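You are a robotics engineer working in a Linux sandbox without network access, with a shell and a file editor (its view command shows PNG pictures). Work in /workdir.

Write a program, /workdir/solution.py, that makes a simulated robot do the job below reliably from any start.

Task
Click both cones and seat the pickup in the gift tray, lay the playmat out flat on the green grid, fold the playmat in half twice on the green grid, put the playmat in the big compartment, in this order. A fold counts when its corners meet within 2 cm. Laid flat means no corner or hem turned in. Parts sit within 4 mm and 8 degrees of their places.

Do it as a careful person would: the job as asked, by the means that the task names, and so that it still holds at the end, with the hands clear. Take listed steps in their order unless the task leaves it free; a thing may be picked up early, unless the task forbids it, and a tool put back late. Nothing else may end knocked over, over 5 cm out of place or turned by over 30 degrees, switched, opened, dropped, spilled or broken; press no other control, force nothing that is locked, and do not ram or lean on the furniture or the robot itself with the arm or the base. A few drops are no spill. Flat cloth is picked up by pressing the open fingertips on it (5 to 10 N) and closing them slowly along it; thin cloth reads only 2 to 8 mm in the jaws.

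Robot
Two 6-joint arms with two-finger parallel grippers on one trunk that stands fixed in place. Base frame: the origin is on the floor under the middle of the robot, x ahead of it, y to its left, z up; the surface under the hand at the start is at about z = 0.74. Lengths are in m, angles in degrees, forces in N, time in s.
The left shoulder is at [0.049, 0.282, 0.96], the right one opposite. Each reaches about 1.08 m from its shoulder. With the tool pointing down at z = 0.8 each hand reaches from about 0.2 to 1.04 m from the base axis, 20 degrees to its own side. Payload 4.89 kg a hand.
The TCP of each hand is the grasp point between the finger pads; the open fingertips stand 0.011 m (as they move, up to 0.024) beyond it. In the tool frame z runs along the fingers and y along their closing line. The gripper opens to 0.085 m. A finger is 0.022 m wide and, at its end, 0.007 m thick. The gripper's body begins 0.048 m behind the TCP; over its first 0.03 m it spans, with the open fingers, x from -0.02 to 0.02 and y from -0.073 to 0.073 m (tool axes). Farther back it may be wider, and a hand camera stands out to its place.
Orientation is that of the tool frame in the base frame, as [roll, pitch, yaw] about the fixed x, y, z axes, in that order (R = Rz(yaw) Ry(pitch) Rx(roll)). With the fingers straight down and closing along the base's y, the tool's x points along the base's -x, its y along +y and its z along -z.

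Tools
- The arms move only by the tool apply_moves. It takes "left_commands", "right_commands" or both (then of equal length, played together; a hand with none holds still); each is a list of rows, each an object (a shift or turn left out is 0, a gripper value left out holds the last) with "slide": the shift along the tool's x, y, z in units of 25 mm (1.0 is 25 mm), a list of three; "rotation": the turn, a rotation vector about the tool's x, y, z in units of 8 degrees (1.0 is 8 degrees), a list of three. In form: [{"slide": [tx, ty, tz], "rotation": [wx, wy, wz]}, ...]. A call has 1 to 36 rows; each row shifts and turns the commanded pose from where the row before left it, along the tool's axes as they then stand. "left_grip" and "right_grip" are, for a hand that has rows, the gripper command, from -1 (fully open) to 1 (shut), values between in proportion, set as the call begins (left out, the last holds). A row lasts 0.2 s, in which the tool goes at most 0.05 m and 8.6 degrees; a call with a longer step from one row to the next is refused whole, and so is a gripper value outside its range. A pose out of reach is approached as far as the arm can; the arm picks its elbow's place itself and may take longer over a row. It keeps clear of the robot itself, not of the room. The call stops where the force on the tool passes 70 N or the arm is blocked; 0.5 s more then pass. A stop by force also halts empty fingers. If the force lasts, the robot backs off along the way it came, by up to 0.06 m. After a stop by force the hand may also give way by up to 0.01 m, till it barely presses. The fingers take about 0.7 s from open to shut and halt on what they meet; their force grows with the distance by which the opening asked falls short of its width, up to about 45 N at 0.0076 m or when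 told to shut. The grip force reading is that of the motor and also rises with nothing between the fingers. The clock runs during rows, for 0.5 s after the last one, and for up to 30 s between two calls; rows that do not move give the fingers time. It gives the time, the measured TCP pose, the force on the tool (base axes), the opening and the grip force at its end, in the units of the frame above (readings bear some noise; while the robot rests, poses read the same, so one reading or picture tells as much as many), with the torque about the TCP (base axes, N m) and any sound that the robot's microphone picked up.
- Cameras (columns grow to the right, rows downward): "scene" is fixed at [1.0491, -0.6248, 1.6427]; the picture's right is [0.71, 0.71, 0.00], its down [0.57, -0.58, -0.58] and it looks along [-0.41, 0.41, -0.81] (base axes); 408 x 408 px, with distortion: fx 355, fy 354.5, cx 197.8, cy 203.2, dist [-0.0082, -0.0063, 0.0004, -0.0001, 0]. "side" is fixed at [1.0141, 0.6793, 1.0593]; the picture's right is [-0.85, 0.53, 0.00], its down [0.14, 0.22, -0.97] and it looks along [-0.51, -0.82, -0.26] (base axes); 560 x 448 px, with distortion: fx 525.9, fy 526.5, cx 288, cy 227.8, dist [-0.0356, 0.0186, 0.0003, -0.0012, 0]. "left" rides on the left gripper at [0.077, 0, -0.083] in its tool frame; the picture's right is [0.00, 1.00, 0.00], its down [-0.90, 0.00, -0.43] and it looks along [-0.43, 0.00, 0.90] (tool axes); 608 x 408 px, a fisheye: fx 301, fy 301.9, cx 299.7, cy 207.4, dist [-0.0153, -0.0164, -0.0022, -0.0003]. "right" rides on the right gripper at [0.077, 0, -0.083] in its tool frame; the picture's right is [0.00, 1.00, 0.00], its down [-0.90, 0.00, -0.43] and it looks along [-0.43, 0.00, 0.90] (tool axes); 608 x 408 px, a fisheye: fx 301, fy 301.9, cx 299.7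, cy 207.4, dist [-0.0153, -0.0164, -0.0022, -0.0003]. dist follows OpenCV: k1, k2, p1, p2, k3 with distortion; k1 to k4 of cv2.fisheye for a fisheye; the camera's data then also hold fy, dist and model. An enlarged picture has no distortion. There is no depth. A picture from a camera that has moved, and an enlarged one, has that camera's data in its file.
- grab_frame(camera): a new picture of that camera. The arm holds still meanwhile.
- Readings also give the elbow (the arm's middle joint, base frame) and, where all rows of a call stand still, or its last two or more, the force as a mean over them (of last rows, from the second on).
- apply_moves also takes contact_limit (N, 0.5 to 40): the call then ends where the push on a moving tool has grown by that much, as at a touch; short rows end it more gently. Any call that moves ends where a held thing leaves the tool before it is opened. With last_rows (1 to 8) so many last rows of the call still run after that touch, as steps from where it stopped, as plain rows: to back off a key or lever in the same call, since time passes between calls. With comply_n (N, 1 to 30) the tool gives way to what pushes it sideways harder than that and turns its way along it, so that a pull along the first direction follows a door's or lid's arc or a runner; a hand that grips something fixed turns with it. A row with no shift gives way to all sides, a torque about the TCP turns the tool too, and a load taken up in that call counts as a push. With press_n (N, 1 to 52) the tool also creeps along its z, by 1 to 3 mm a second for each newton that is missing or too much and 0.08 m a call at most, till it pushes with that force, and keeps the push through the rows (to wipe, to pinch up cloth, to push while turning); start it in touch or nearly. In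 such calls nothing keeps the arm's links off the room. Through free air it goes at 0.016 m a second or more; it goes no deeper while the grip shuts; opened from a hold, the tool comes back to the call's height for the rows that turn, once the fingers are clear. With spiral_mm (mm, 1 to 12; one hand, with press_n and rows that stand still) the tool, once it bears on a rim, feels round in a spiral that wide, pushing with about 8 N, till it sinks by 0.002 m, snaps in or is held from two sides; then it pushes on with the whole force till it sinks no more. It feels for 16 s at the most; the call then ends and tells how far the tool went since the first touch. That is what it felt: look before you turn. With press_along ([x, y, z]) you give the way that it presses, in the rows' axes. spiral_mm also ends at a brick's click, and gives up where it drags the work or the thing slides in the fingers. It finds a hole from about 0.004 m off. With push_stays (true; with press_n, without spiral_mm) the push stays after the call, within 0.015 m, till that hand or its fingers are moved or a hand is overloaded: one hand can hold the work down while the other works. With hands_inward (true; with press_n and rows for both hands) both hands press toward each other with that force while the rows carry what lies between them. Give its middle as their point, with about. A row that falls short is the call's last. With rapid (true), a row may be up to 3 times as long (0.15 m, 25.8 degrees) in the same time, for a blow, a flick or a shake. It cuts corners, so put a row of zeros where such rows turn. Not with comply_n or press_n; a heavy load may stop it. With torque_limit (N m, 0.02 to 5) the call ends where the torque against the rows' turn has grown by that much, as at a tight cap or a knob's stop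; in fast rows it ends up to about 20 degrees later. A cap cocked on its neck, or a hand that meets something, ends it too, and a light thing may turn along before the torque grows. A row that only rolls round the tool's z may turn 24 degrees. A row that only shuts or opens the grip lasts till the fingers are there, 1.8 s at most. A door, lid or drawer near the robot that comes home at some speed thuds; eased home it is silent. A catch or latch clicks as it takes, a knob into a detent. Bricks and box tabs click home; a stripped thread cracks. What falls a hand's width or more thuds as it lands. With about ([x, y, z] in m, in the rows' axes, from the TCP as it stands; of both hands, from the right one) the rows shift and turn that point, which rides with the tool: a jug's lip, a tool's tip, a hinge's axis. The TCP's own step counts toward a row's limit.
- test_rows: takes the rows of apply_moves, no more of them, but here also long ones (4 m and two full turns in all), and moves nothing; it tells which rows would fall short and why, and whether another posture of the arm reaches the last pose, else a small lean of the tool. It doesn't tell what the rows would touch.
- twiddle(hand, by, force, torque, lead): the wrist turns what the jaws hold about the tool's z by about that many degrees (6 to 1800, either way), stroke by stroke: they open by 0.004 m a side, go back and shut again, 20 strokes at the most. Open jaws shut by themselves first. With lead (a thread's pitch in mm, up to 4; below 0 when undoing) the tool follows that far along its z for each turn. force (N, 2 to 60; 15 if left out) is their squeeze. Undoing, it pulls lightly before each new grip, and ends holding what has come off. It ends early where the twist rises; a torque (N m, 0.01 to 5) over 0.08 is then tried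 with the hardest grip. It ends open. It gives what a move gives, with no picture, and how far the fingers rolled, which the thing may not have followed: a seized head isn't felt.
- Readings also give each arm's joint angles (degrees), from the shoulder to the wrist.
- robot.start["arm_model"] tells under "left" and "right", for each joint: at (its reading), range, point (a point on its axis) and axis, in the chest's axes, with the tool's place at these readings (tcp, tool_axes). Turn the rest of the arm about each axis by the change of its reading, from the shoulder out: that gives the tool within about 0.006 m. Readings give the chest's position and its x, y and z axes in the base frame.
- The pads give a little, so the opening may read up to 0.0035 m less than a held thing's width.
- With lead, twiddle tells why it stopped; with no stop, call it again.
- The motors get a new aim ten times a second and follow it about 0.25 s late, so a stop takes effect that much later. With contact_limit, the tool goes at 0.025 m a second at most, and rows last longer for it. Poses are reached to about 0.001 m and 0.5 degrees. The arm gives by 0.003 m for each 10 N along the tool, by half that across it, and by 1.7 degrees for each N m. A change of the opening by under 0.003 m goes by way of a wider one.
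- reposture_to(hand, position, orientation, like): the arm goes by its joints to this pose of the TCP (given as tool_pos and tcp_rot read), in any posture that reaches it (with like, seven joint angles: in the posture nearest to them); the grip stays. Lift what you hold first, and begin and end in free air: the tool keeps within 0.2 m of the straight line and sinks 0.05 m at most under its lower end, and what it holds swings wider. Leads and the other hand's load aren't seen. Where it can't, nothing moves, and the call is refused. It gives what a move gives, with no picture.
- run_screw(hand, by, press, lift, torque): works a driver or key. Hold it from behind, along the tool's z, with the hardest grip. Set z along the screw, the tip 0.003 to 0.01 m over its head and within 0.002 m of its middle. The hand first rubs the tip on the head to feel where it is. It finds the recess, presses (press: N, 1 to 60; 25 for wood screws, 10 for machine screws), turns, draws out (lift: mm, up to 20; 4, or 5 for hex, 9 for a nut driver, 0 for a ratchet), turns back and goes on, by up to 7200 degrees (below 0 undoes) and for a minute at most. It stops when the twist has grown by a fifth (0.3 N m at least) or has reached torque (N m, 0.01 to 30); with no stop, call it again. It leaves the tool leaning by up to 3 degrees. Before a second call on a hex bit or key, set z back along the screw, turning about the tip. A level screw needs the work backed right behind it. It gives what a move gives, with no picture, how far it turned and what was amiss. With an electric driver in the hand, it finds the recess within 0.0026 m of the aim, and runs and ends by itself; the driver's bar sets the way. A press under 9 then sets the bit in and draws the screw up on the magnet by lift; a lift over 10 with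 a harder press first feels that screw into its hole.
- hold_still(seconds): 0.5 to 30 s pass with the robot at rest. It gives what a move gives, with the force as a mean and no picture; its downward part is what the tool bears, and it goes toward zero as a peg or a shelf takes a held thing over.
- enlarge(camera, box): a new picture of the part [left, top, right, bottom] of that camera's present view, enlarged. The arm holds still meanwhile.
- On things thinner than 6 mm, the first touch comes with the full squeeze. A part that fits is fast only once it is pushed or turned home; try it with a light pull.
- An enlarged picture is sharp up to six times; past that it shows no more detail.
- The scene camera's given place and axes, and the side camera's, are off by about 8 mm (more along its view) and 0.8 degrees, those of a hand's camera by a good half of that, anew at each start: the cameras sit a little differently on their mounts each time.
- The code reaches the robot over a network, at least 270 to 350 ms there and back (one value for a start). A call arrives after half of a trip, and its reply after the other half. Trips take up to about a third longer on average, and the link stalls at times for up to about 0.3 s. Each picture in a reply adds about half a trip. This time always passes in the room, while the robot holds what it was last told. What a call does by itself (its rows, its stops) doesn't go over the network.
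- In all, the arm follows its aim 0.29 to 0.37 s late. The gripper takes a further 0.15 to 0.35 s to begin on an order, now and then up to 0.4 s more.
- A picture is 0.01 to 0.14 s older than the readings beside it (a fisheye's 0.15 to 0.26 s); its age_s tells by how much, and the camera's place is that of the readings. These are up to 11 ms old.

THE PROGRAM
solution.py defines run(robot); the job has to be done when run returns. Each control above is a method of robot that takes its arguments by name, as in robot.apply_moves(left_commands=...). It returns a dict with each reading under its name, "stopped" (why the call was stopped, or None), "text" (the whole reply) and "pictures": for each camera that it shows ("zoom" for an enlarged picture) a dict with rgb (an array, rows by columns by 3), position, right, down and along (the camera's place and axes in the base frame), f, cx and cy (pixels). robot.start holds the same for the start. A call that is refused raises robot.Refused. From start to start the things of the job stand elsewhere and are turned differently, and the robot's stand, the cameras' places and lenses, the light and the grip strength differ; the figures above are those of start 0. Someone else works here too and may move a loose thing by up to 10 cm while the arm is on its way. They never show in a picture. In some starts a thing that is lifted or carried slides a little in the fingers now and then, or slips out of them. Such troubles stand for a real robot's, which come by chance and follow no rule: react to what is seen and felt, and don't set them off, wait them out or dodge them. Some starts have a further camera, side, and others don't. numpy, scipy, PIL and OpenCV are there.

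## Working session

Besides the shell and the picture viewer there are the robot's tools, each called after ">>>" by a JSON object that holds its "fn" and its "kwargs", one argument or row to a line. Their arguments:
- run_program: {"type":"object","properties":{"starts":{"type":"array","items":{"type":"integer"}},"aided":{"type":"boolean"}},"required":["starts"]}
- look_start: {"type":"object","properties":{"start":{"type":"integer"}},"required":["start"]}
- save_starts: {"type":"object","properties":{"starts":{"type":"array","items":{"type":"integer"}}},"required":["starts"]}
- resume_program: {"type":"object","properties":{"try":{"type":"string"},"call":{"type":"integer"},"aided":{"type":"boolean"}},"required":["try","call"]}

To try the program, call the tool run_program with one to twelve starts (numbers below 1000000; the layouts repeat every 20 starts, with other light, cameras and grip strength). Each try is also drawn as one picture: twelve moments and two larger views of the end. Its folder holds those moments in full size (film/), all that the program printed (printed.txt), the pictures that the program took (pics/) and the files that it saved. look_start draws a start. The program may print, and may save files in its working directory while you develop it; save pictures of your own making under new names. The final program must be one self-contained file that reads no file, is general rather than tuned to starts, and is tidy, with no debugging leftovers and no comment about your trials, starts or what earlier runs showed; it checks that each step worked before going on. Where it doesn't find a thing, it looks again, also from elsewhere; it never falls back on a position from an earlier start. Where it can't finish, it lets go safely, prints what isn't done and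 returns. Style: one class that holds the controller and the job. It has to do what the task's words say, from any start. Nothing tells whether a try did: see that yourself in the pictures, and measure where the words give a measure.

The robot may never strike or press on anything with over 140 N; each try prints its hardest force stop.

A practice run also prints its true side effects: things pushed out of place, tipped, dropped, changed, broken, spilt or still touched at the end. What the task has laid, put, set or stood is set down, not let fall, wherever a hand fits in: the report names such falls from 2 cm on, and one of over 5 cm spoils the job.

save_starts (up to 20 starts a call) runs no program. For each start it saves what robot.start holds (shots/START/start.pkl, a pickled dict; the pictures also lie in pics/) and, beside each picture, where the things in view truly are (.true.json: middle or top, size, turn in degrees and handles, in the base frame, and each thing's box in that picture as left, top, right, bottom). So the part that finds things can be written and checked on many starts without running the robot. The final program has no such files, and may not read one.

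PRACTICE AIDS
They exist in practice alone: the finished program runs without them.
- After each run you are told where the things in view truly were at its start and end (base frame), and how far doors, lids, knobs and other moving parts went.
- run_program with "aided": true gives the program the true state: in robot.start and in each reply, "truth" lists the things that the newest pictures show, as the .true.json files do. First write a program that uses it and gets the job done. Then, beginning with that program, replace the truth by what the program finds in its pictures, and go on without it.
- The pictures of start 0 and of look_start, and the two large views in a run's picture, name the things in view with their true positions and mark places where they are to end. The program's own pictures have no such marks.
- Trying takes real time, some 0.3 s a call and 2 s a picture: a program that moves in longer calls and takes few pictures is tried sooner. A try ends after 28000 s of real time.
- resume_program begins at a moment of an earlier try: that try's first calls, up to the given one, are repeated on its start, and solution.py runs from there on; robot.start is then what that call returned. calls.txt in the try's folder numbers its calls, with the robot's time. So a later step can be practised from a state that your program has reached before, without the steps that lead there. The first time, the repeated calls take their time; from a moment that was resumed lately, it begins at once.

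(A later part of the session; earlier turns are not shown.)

View /tmp/m.png

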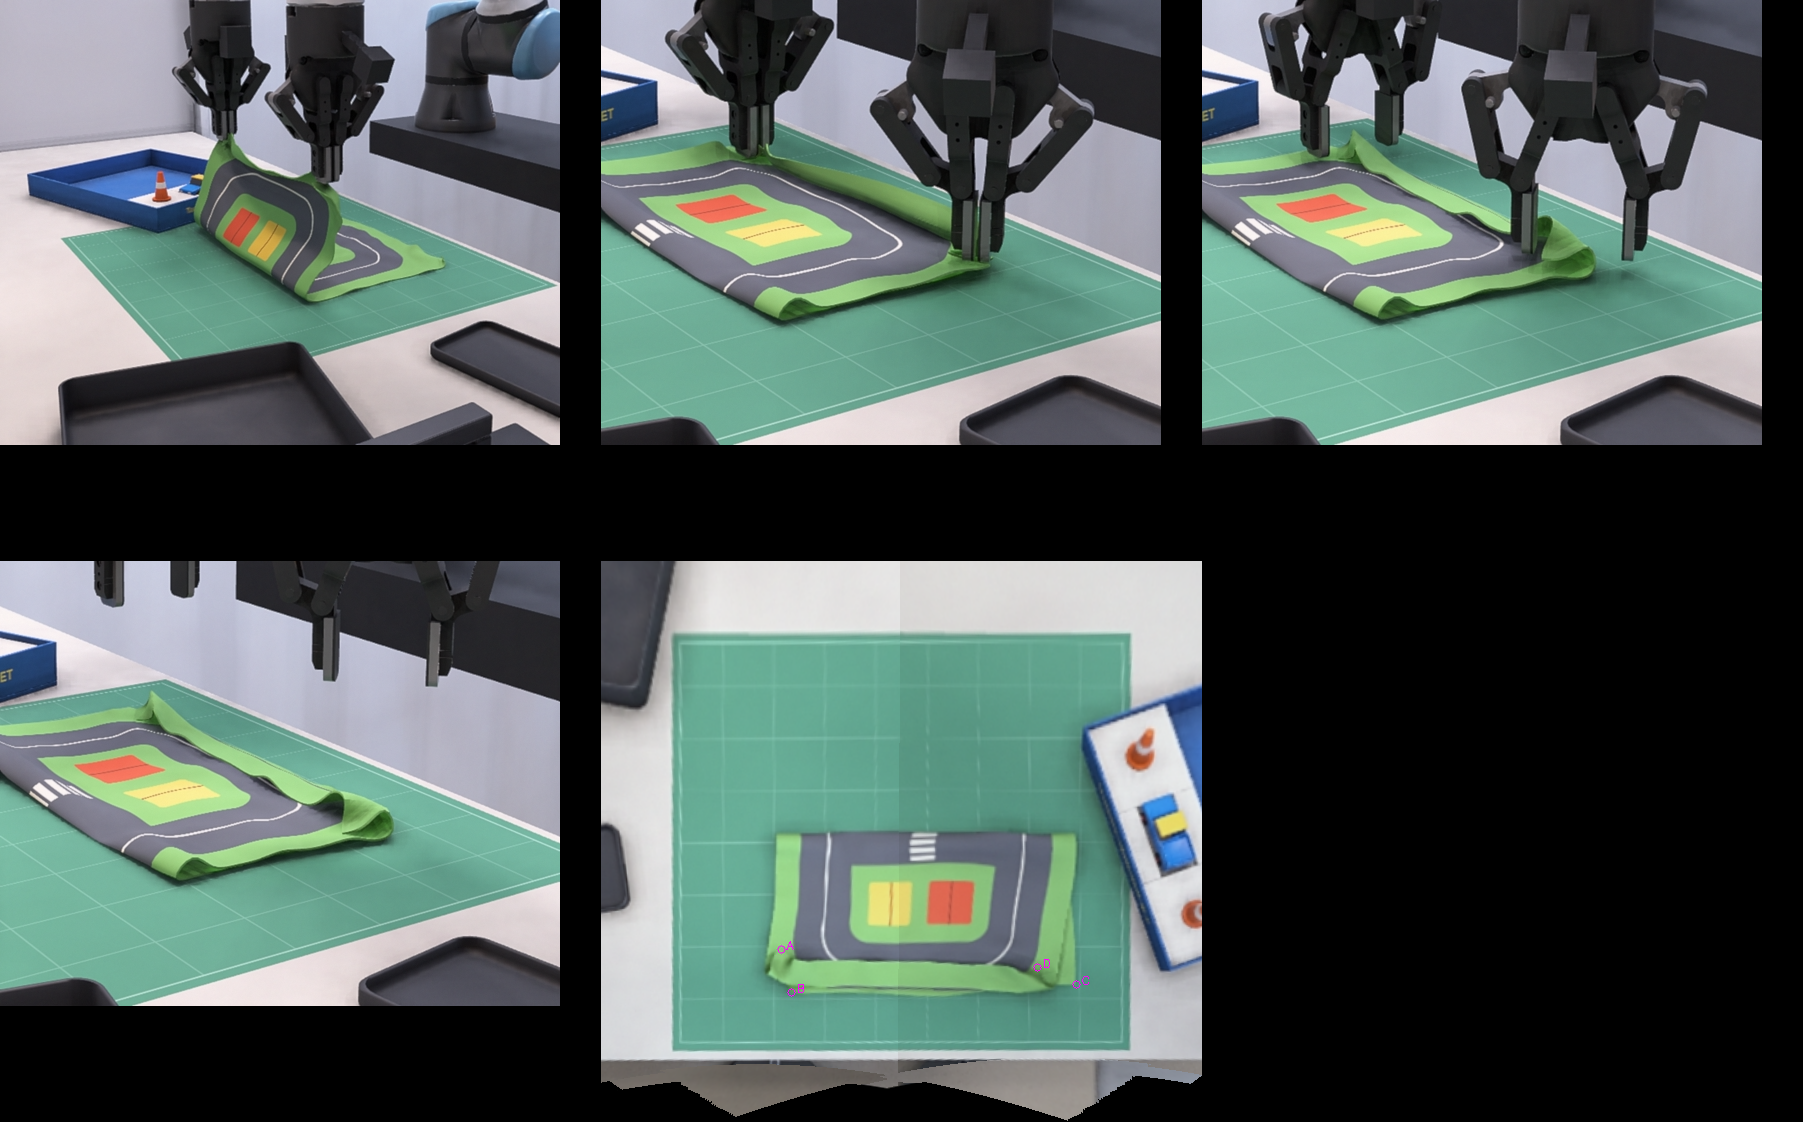

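```bash
cd /workdir; ls; ls src dev; wc -l src/*.py dev/tail.py; cat src/a_head.py
```

```text
__pycache__
dev
pics
runs
shots
solution.py
src
start0
view
dev:
base.py
build.sh
e1.py
e10.py
e11.py
e12.py
e13.py
e14.py
e15.py
e16.py
e17.py
e18.py
e19.py
e2.py
e3.py
e4.py
e5.py
e6.py
e7.py
e8.py
e9.py
geo.py
mkstate.py
mont.py
off.py
states.py
summ.py
t1.py
t2.py
t3.py
t4.py
t5.py
t6.py
t7.py
tail.py

src:
a_head.py
b_motion.py
c_survey.py
d_parts.py
  258 src/a_head.py
  188 src/b_motion.py
  188 src/c_survey.py
  263 src/d_parts.py
   99 dev/tail.py
  996 total
"""Packs the road gift set: cones and pickup into the gift tray, then the playmat, laid flat and folded twice.

Hand poses are vectors [x, y, z, yaw, tilt_x, tilt_y]: fingers down, turned by yaw about the vertical and then
tilted by the rotation vector (tilt_x, tilt_y, 0).  At yaw 0 the jaws close along y and the camera looks ahead.
"""
import itertools
import math

import cv2
import numpy as np
from scipy import ndimage
from scipy.optimize import least_squares
from scipy.spatial.transform import Rotation

HANDS = ('left', 'right')
SIDE = {'left': 1, 'right': -1}
TABLE = 0.74
TRAVEL = TABLE + 0.14
OPEN = 0.085

GRID = np.array([0.42, 0.46])
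GRID_CELLS = (8, 9)
TRAY = np.array([0.24, 0.31])
TRAY_RIM = 0.035
INSERT_TOP = TABLE + 0.030
INSERT_Y = -0.1135
INSERT_DEPTH = 0.077
PEG_X = 0.0778
PEG_HEIGHT = 0.011
POCKET = np.array([0.070, 0.036])
POCKET_DEPTH = 0.008
COMPARTMENT_Y = 0.038
TOY_TRAY_FLOOR = 0.004

# Hue range (degrees), least saturation and least value of each colour.
COLOURS = {
    'orange': (9, 36, 0.42, 0.22),
    'shaded orange': (2, 36, 0.33, 0.06),
    'yellow': (38, 75, 0.28, 0.28),
    'lime': (75, 128, 0.20, 0.15),
    'teal': (138, 180, 0.20, 0.18),
    'blue': (195, 235, 0.42, 0.15),
    'bluish': (200, 232, 0.20, 0.30),
}


def ring(radius, z, count=48):
    a = np.linspace(0, 2 * math.pi, count, endpoint=False)
    return np.stack([radius * np.cos(a), radius * np.sin(a), np.full(count, z)], 1)


def block(xs, ys, zs):
    return np.array(list(itertools.product(xs, ys, zs)), float)


# Points whose convex hull is the outline of a thing, in its own frame (origin under its middle).
CONE = np.vstack([ring(0.0129, 0.0005), ring(0.0129, 0.003), ring(0.0035, 0.039)])
CONE_TAPER = 0.31
ROOF = block((-0.0050, 0.0110), (-0.0123, 0.0123), (0.0268,))
PICKUP = np.vstack([block((-0.0313, 0.0313), (-0.0137, 0.0137), (0.005, 0.0145)),
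                    block((-0.0308, -0.008), (-0.0135, 0.0135), (0.019,)), ROOF])
TRAY_BOX = block((-TRAY[0] / 2, TRAY[0] / 2), (-TRAY[1] / 2, TRAY[1] / 2), (0.0, TRAY_RIM))


def heading(degrees):
    return np.array([math.cos(math.radians(degrees)), math.sin(math.radians(degrees))])


def bearing(vector):
    return math.degrees(math.atan2(vector[1], vector[0]))


def turned(points, degrees):
    c, s = heading(degrees)
    return np.asarray(points, float) @ np.array([[c, s], [-s, c]])


def wrap(degrees, period=360):
    return (degrees + period / 2) % period - period / 2


def norm(vector):
    return np.linalg.norm(vector, axis=-1)


def rectangle(frame, size):
    """Corners, counter-clockwise, of a rectangle whose middle and turn are frame = (x, y, yaw)."""
    return frame[:2] + turned(np.array([[-1, -1], [1, -1], [1, 1], [-1, 1]]) * np.asarray(size) / 2, frame[2])


def outside(frame, size, points):
    """How far points lie outside such a rectangle (below 0 inside it)."""
    d = np.abs(turned(np.asarray(points)[..., :2] - frame[:2], -frame[2])) - np.asarray(size) / 2
    return norm(np.maximum(d, 0)) + np.minimum(d.max(-1), 0)


def spin(yaw):
    return Rotation.from_euler('z', yaw, degrees=True)


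def pose(xy, z, yaw=0.0, tilt=(0.0, 0.0)):
    return np.array([xy[0], xy[1], z, yaw, tilt[0], tilt[1]], float)


def attitude(p):
    return Rotation.from_rotvec([p[4], p[5], 0], degrees=True) * Rotation.from_euler('yz', [180, p[3]], degrees=True)


def pose_of(position, turn):
    fingers = turn.apply([0, 0, 1])
    axis = np.cross([0, 0, -1], fingers)
    tilt = axis / max(norm(axis), 1e-9) * math.degrees(math.atan2(norm(axis), -fingers[2]))
    upright = Rotation.from_rotvec(-tilt, degrees=True) * turn
    return np.array([*position, bearing(upright.apply([-1, 0, 0])), *tilt[:2]])


def tip_length(width):
    """How far the fingertips stand beyond the TCP at this opening."""
    return 0.024 - 0.013 * (max(width - 0.01, 0) / 0.075) ** 2


def gripper_blocks(width):
    """Convex pieces, in the tool frame, that cover the gripper at this opening."""
    tip, half = tip_length(width), width / 2
    pieces = [block((-0.02, 0.02), (-0.03, 0.03), (-0.048, -0.06))]
    for side in (-1, 1):
        pad = np.vstack([block((-0.0115, 0.0115), (half - 0.0005, half + 0.009), (tip + 0.0005,)),
                         block((-0.0115, 0.0115), (half - 0.0005, half + 0.016), (tip - 0.02, tip - 0.04))])
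        links = np.vstack([block((-0.018, 0.018), (half, half + 0.02), (tip - 0.036,)),
                           block((-0.012, 0.012), (half + 0.034,), (tip - 0.04,)),
                           block((-0.018, 0.018), (0.008, 0.045), (-0.06,))])
        pieces += [pad * [1, side, 1], links * [1, side, 1]]
    return pieces


def project(pic, points):
    x, y, z = np.moveaxis((np.asarray(points, float) - pic['position']) @ pic['axes'], -1, 0)
    if pic['dist'] is None:
        scale = 1 / np.maximum(z, 1e-6)
    else:
        r = np.hypot(x, y) + 1e-12
        angle = np.arctan2(r, z)
        scale = np.where(angle < 1.03, angle * np.polyval([*pic['dist'][::-1], 1], angle ** 2), 1e3) / r
    return np.stack([x, y], -1) * scale[..., None] * pic['focus'] + pic['centre']


def on_plane(pic, pixels, z=TABLE):
    """Where the rays of these pixels meet the level plane at height z."""
    xy = (np.asarray(pixels, float) - pic['centre']) / pic['focus']
    if pic['dist'] is not None:
        bent = angle = norm(xy) + 1e-12
        for _ in range(6):
            angle = bent / np.polyval([*pic['dist'][::-1], 1], angle ** 2)
        xy = xy * (np.tan(np.minimum(angle, 1.5)) / bent)[..., None]
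    rays = np.concatenate([xy, np.ones_like(xy[..., :1])], -1) @ pic['axes'].T
    return pic['position'][:2] + rays[..., :2] * ((z - pic['position'][2]) / np.minimum(rays[..., 2], -1e-3))[..., None]


def at_height(xy, z):
    xy = np.asarray(xy, float)
    return np.concatenate([xy[..., :2], np.full(xy.shape[:-1] + (1,), z)], -1)


def lattice(frame, size, step):
    """Table points that cover a rectangle, as an array [along its x, along its y, 2]."""
    u, v = (np.arange(-round(s / step / 2), round(s / step / 2) + 1) * step for s in size)
    return frame[:2] + turned(np.stack(np.meshgrid(u, v, indexing='ij'), -1), frame[2])


def sample(pic, image, points):
    uv = project(pic, points).astype(np.float32)
    return cv2.remap(image.astype(np.float32), uv[..., 0], uv[..., 1], cv2.INTER_LINEAR)


def colour(pic, name):
    low, high, saturation, value = COLOURS[name]
    h, s, v = np.moveaxis(pic['hsv'], -1, 0)
    return (h > low) & (h < high) & (s > saturation) & (v > value)


def disc(radius):
    return cv2.getStructuringElement(cv2.MORPH_ELLIPSE, (2 * int(radius) + 1,) * 2)


def grown(mask, radius):
    return cv2.dilate(mask.astype(np.uint8), disc(radius)) > 0


def shrunk(mask, radius):
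    return cv2.erode(mask.astype(np.uint8), disc(radius)) > 0


def patches(mask, gap, least):
    """The parts of a mask that lie over gap pixels apart and have at least so many pixels, largest first."""
    labels, count = ndimage.label(grown(mask, gap / 2))
    sizes = np.bincount(labels[mask], minlength=count + 1)
    return [mask & (labels == k) for k in np.argsort(-sizes) if k and sizes[k] >= least]


def outline(mask):
    contours, _ = cv2.findContours(mask.astype(np.uint8), cv2.RETR_EXTERNAL, cv2.CHAIN_APPROX_NONE)
    return np.vstack([c[:, 0] for c in contours]).astype(float)


def silhouette(pic, points):
    mask = np.zeros(pic['rgb'].shape[:2], np.uint8)
    pixels = project(pic, points)
    pixels = pixels[np.abs(pixels).max(1) < 2e4]
    if len(pixels) > 2:
        cv2.fillConvexPoly(mask, cv2.convexHull(pixels.round().astype(np.int32)), 1)
    return mask > 0


def fit_outline(pic, shapes, place, turn, free, noise=0.0004):
    """Shifts and turns a model till its convex outlines match those of the masks in shapes = [(mask, points)].

    free lists the degrees of freedom: 0 to 2 shift along, 3 to 5 turn about, the model's own axes.
    Gives the place, the turn and the mean misfit in metres.
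    """
    eye, level = pic['position'], place[2]
    ways = ring(1, 0, 72)[:, :2].T
    seen, clear = [], []
    for mask, _ in shapes:
        pixels = outline(mask)
        extents = on_plane(pic, pixels, level) @ ways
        u, v = pixels[extents.argmax(0)].astype(int).T
        seen.append(extents.max(0))
        clear.append(~pic['hidden'][v, u])
    clear = np.concatenate(clear)

    def moved(values):
        step = np.zeros(6)
        step[list(free)] = values
        return place + turn.apply(step[:3]), turn * Rotation.from_rotvec(step[3:] * 20)

    def misfit(values):
        p, r = moved(values)
        rays = [r.apply(points) + p - eye for _, points in shapes]
        excess = np.concatenate([((eye[:2] + ray[:, :2] * ((level - eye[2]) / ray[:, 2:])) @ ways).max(0) - extent
                                 for ray, extent in zip(rays, seen)]) / noise
        return np.append(np.where(clear, excess, np.minimum(excess, 0)), values * 30)

    values = np.zeros(len(free))
    for loss in ('soft_l1', 'cauchy'):
        values = least_squares(misfit, values, loss=loss, x_scale=0.001, max_nfev=40).x
    errors = np.minimum(np.abs(misfit(values)[:len(clear)]), 15) * noise
    return *moved(values), errors.sum() / clear.sum() if clear.mean() > 0.3 else 1.0


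def yaw_of(turn):
    return bearing(turn.apply([1, 0, 0]))


def require(condition, problem):
    if not condition:
        raise RuntimeError(problem)
```

```bash
cd /workdir; cat src/b_motion.py
```

```text
class GiftSetPacker:
    """The controller of both arms and their cameras, and the job that they do."""

    def __init__(self, robot):
        self.robot = robot
        self.reading = robot.start
        self.aim = {hand: self.measured(hand) for hand in HANDS}
        self.mount = {hand: np.zeros(6) for hand in HANDS}
        self.gain = {hand: np.ones(3) for hand in HANDS}
        self.camera = {}
        chest = np.array(robot.start['chest position'])
        self.base = {hand: chest + robot.start['arm_model'][hand]['point'][0] for hand in HANDS}
        self.grid = None
        self.tray = None
        self.loose = {}
        self.seated = []

    # ------------------------------------------------------------------ arms

    def measured(self, hand):
        turn = Rotation.from_euler('xyz', self.reading[hand + '_tcp_rot'], degrees=True)
        return pose_of(self.reading[hand + '_tool_pos'], turn)

    def width(self, hand):
        return self.reading[hand + '_gripper_width']

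    def slack(self, hand, p):
        """How much farther the arm could stretch at this pose (below 0: out of reach)."""
        fingers = attitude(p).apply([0, 0, 1])
        wrist = p[:3] - 0.242 * fingers - self.base[hand]
        offset = math.degrees(math.asin(min(0.134 / norm(wrist[:2]), 1)))
        ahead = np.append(heading(bearing(wrist) + SIDE[hand] * offset), 0)
        link = np.cross(fingers, [-ahead[1], ahead[0], 0])
        wrist = wrist - 0.1 * link / norm(link)
        return 0.812 - math.hypot(wrist @ ahead, wrist[2])

    def can_turn(self, hand, p):
        return abs(p[3] - bearing(p[:2] - self.base[hand][:2]) - 10 * SIDE[hand]) < 160 and abs(p[3]) < 172

    def send(self, paths, grips=None, **options):
        """Plays one call: paths holds for each hand the poses at which its rows end."""
        for hand, path in paths.items():
            rows = []
            for a, b in zip([self.aim[hand], *path], path):
                back = attitude(a).inv()
                rows.append({'slide': (back.apply(b[:3] - a[:3]) / 0.025).tolist(),
                             'rotation': ((back * attitude(b)).as_rotvec(degrees=True) / 8).round(9).tolist()})
            options[hand + '_commands'] = rows
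            if grips and hand in grips:
                options[hand + '_grip'] = float(np.clip(1 - 2 * grips[hand] / OPEN, -1, 1))
        self.reading = self.robot.apply_moves(**options)
        arrived = not self.reading['stopped']
        for hand, path in paths.items():
            now = self.measured(hand)
            lost = self.reading['stopped'] or 'press_n' in options or norm(now[:3] - path[-1][:3]) > 0.025
            self.aim[hand] = now if lost else path[-1]
            arrived = arrived and not lost
        return arrived

    def move(self, routes, speed=0.22, grips=None, settle=0, **options):
        """Takes the hands together through their waypoints (routes: hand -> poses); tells whether they got there."""
        paths = {hand: [] for hand in routes}
        here = {hand: self.aim[hand] for hand in routes}
        for leg in zip(*routes.values()):
            goal = dict(zip(routes, leg))
            change = [goal[hand] - here[hand] for hand in routes]
            count = max(math.ceil(max(norm(d[:3]) / (0.2 * speed), (abs(d[3]) + norm(d[4:])) / 8.4, 1e-6)) for d in change)
            for hand in routes:
                paths[hand] += list(np.linspace(here[hand], goal[hand], count + 1)[1:])
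            here = goal
        paths = {hand: path + path[-1:] * settle for hand, path in paths.items()}
        for first in range(0, len(next(iter(paths.values()))), 36):
            if not self.send({hand: path[first:first + 36] for hand, path in paths.items()}, grips, **options):
                return False
            grips = None
        if settle >= 2:
            self.aim.update({hand: self.measured(hand) for hand in routes})
        return True

    def go(self, hand, *route, grip=None, **options):
        return self.move({hand: route}, grips=None if grip is None else {hand: grip}, **options)

    def home_in(self, hand, goal):
        """A short, exact move: goes on till the measured place is within half a millimetre of the goal."""
        for _ in range(3):
            self.go(hand, goal, speed=0.06, settle=2)
            if norm(self.measured(hand)[:2] - goal[:2]) < 0.0005:
                break

    def heard(self, sound):
        return any(line.startswith('heard') and sound in line for line in self.reading['text'].splitlines())

    def raised(self, hand, by):
        return self.aim[hand] + [0, 0, by, 0, 0, 0]

    def rest(self, hands, rows=1, grip=None, **options):
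        grips = None if grip is None else dict.fromkeys(hands, grip)
        return self.send({hand: [self.aim[hand]] * rows for hand in hands}, grips, **options)

    def route(self, hand, goal, height=TRAVEL):
        """Waypoints to a goal: up to a safe height, across and down."""
        up, over = self.aim[hand].copy(), goal.copy()
        up[2], over[2] = max(up[2], height), max(over[2], height)
        return [up, over, goal]

    def travel(self, goals, height=TRAVEL, **options):
        """Takes hands over all things to their goals (hand -> pose); a lone hand first has the other make way."""
        if len(goals) == 1:
            self.make_way(*next(iter(goals.items())))
        for _ in range(3):
            if self.move({hand: self.route(hand, goal, height) for hand, goal in goals.items()}, **options):
                return
        require(False, 'an arm could not get where it had to go')

    def parking(self, hand):
        return pose((0.42, 0.50 * SIDE[hand]), TABLE + 0.28)

    def make_way(self, hand, goal):
        other = 'left' if hand == 'right' else 'right'
        farthest = min(SIDE[hand] * goal[1], SIDE[hand] * self.aim[hand][1])
        if SIDE[hand] * self.aim[other][1] > farthest - 0.36:
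            aside = self.parking(other)
            aside[1] = SIDE[other] * max(0.50, 0.38 - farthest)
            self.go(other, *self.route(other, aside))

    def feel_down(self, hand, depth, force=3.0, speed=0.02):
        """Lowers the hand by depth at the most; tells whether it touched something on the way."""
        self.go(hand, self.raised(hand, -depth), speed=speed, contact_limit=force)
        return bool(self.reading['stopped'])

    # --------------------------------------------------------------- cameras

    def mounted(self, pic, mount):
        """The picture with its camera's place corrected by a shift and turn in the camera's own axes."""
        return dict(pic, position=pic['given_position'] + pic['given_axes'] @ mount[:3],
                    axes=pic['given_axes'] @ Rotation.from_rotvec(mount[3:]).as_matrix())

    def develop(self, hand, raw):
        rgb = np.clip(raw['rgb'] * (self.gain[hand] / 255), 0, 1).astype(np.float32)
        fisheye = raw.get('model') == 'fisheye'
        pic = {'hand': hand, 'rgb': rgb,
               'hsv': cv2.cvtColor(cv2.GaussianBlur(rgb, (0, 0), 0.7), cv2.COLOR_RGB2HSV),
               'given_position': np.array(raw['position'], float),
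               'given_axes': Rotation.from_matrix(np.stack([raw['right'], raw['down'], raw['along']], 1)).as_matrix(),
               'focus': np.array([raw['f'], raw.get('fy', raw['f'])]), 'centre': np.array([raw['cx'], raw['cy']]),
               'dist': np.array(raw['dist']) if fisheye else None}
        pic = self.mounted(pic, self.mount[hand])
        pic['hidden'] = self.hidden(hand, pic)
        return pic

    def hidden(self, hand, pic):
        """The pixels in which the gripper, or the edge of the view, may hide something."""
        mask = np.ones(pic['rgb'].shape[:2], bool)
        mask[2:-2, 2:-2] = False
        if pic['dist'] is not None:
            v, u = np.indices(mask.shape)
            mask[np.hypot(u - pic['centre'][0], v - pic['centre'][1]) > 0.96 * pic['focus'][0]] = True
        now = self.measured(hand)
        for piece in gripper_blocks(self.width(hand)):
            points = np.vstack([piece + (other - piece) * share for other in piece for share in (0, 0.25, 0.5)])
            mask |= silhouette(pic, now[:3] + attitude(now).apply(points))
        return grown(mask, 4)

    def look(self, hand):
        return self.develop(hand, self.robot.grab_frame(camera=hand)['pictures'][hand])

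    def zoom(self, hand, point, radius):
        """An enlarged picture of what lies within radius of a point."""
        now, view = self.measured(hand), self.mounted(self.camera[hand], self.mount[hand])
        view.update(position=now[:3] + attitude(now).apply(view['position']), axes=attitude(now).as_matrix() @ view['axes'])
        half = float(np.clip(view['focus'][0] * radius / norm(point - view['position']), 40, 170))
        u, v = np.clip(project(view, point), half, view['size'] - half)
        reply = self.robot.enlarge(camera=hand, box=[int(u - half), int(v - half), int(u + half), int(v + half)])
        return self.develop(hand, reply['pictures']['zoom'])

    def set_up_cameras(self):
        """Notes how each camera rides on its hand, and sets its colour gains so that the table top comes out grey."""
        table = at_height(lattice(np.array([0.75, 0, 0]), (0.5, 1.6), 0.005), TABLE)
        for hand in HANDS:
            pic = self.develop(hand, self.robot.start['pictures'][hand])
            rgb = sample(pic, pic['rgb'], table)[sample(pic, pic['hidden'], table) == 0]
            white = np.median(rgb[rgb.min(1) >= np.percentile(rgb.min(1), 75)], 0)
            self.gain[hand] = white.min() / white
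            back = attitude(self.aim[hand]).inv()
            self.camera[hand] = {'given_position': back.apply(pic['given_position'] - self.aim[hand][:3]),
                                 'given_axes': back.as_matrix() @ pic['given_axes'], 'size': np.array(pic['rgb'].shape[1::-1]),
                                 **{key: pic[key] for key in ('focus', 'centre', 'dist')}}
        return [self.develop(hand, self.robot.start['pictures'][hand]) for hand in HANDS]
```

```bash
cd /workdir; cat dev/tail.py; cat dev/build.sh; cat dev/e19.py
```

```text
    # ---- dev only
    def log(self, *a):
        print(round(self.reading['clock'], 1), *a)

    def say(self, tag, h):
        l = self.reading
        extra = [x for x in l['text'].split('\n') if not x.startswith(('left', 'right', 'clock', 'chest'))]
        print(round(l['clock'], 1), tag, h, self.measured(h).round(4).tolist(), 'F', l[h + '_force'], 'w', l[h + '_gripper_width'], 'gf', l[h + '_grip_force'], extra)

import pickle as _pk
np.set_printoptions(suppress=True, linewidth=200)
_dev = GiftSetPacker.develop
_count = [0]
def _develop(self, hand, raw):
    _count[0] += 1
    _pk.dump({'hand': hand, 'raw': raw, 'reading': {k: v for k, v in self.reading.items() if k != 'pictures'},
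              'state': {k: v for k, v in vars(self).items() if k not in ('robot', 'reading', 'first')}}, open(f'p{_count[0]:03d}.pkl', 'wb'))
    self.pic_no = _count[0]
    return _dev(self, hand, raw)
GiftSetPacker.develop = _develop

_truth = {}
class _Spy:
    def __init__(self, robot):
        self._r = robot
        self.start, self.Refused = robot.start, robot.Refused
        self.n = 0
    def __getattr__(self, name):
        f = getattr(self._r, name)
        def call(**kw):
            r = f(**kw)
            self.n += 1
            for t in r.get('truth') or []:
                _truth[t['name']] = t
            return r
        return call

def truth(j, tag=''):
    t = _truth.get('playmat')
    if t:
        print(round(j.reading['clock'], 1), 'call', j.robot.n, 'pic', _count[0], tag, {k: v for k, v in t.items() if k in ('own_corners', 'top_z', 'lies_open') or k not in ('name', 'centre', 'corners', 'box')})
        return np.array(t['own_corners'])

def top(j, name, hand='right'):
    x, y = j.grid[:2]
    j.travel({hand: pose((x - 0.08, y), TABLE + 0.33)}, settle=1, grips={hand: OPEN})
    pic = j.zoom(hand, at_height((x, y), TABLE), 0.25)
    cv2.imwrite(f'x_{name}.png', (pic['rgb'][..., ::-1] * 255).astype(np.uint8))
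    return truth(j, name)

def snap(j, name, cam='side', box=None):
    rep = j.robot.grab_frame(camera=cam) if box is None else j.robot.enlarge(camera=cam, box=box)
    cv2.imwrite(f'x_{name}.png', rep['pictures'][cam if box is None else 'zoom']['rgb'][..., ::-1])
    return truth(j, name)

def pinch(j, goals, opening, force=7, steps=None, tag='pinch'):
    hands = list(goals)
    z = TABLE + tip_length(opening)
    j.travel({h: pose(g[:2], z + 0.012, g[2]) for h, g in goals.items()}, grips=dict.fromkeys(hands, opening), settle=1)
    for h in hands:
        j.go(h, j.raised(h, -0.012), speed=0.05)
        j.rest([h], 3, press_n=force)
        j.say(tag + ' pressed', h)
        for w in steps or (0,):
            j.rest([h], 2, grip=w, press_n=force)
        j.say(tag + ' shut', h)

def pinch2(j, goals, opening, force=7, tag='pinch'):
    hands = list(goals)
    z = TABLE + tip_length(opening)
    j.travel({h: pose(g[:2], z + 0.012, g[2]) for h, g in goals.items()}, grips=dict.fromkeys(hands, opening), settle=1)
    j.move({h: [j.raised(h, -0.011)] for h in hands}, speed=0.05, press_n=force, settle=2)
    for h in hands: j.say(tag + ' pressed', h)
    j.rest(hands, 1, grip=0, press_n=force)
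    for h in hands: j.say(tag + ' shut', h)

def top(j, name, hand=None):
    x, y = j.grid[:2]
    pics = j.sweep([(x - 0.05, y + 0.15, y - 0.15, TABLE + 0.33, 0)])
    pts = at_height(lattice(j.grid, (0.56, 0.6), 0.001), TABLE + 0.002)
    ims = [sample(p, p['rgb'], pts) for p in pics]
    cost = [sample(p, p['hidden'], pts) * 5 + (np.abs(project(p, pts) - p['centre']) > p['centre'] - 8).any(-1) * 5 + norm(pts - p['position']) for p in pics]
    im = np.where((cost[0] < cost[1])[..., None], *ims)
    im = (im[::-1, ::-1, ::-1] * 255).astype(np.uint8).copy()
    c = truth(j, name)
    if c is not None:
        for k, p in enumerate(turned(c[:, :2] - j.grid[:2], -j.grid[2])):
            at = (int(round(300 - p[1] * 1000)), int(round(280 - p[0] * 1000)))
            cv2.circle(im, at, 4, (255, 0, 255), 1); cv2.putText(im, 'ABCD'[k], (at[0] + 5, at[1]), 0, 0.4, (255, 0, 255))
    cv2.imwrite(f'x_{name}.png', im)
    return c

def corner_shots(j, corners, tag, z=0.12):
    x, y = j.grid[:2]
    for k, c in enumerate(corners):
        h = 'left' if c[1] > y else 'right'
        j.hover(h, c[:2], 0, TABLE + z)
        pic = j.zoom(h, at_height(c, TABLE), 0.05)
        cv2.imwrite(f'x_{tag}{k}.png', (pic['rgb'][..., ::-1] * 255).astype(np.uint8))
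#!/bin/bash
cd /workdir; cat src/[a-y]_*.py dev/tail.py dev/states.py "$@" > solution.py; python3 -m py_compile solution.py
def run(robot):
    j = resumed(_Spy(robot), 0)
    x, y = j.grid[:2]
    A = np.array([0.783, 0.058]); D = np.array([0.785, -0.228])
    pinch2(j, {'left': (*(A + 0.019 * heading(-135)), -45), 'right': (*(D + [-0.016, 0.008]), 90)}, 0.04)
    L = j.aim['left'].copy(); R = j.aim['right'].copy()
    Le = pose((0.441 + 0.024, 0.052 - 0.024), TABLE + 0.033, -135); Re = pose((0.432 + 0.033, -0.24 + 0.014), TABLE + 0.033, 90)
    def arc(a, b):
        out = []
        for t in np.linspace(0, 1, 9)[1:]:
            p = a + (b - a) * (1 - math.cos(math.pi * t)) / 2
            p[2] += 0.125 * math.sin(math.pi * t)
            out.append(p)
        return out
    l, r = arc(L, Le), arc(R, Re)
    j.move({'left': l[:4], 'right': r[:4]}, speed=0.12)
    snap(j, 'f0', 'side', [100, 100, 400, 400])
    j.move({'left': l[4:], 'right': r[4:]}, speed=0.12)
    snap(j, 'f1', 'side', [250, 190, 400, 340])
    j.rest(HANDS, grip=0.05)
    snap(j, 'f2', 'side', [250, 190, 400, 340])
    j.move({h: [j.raised(h, 0.08)] for h in HANDS})
    snap(j, 'f3', 'side', [250, 190, 400, 340])
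    top(j, 'f4')
```

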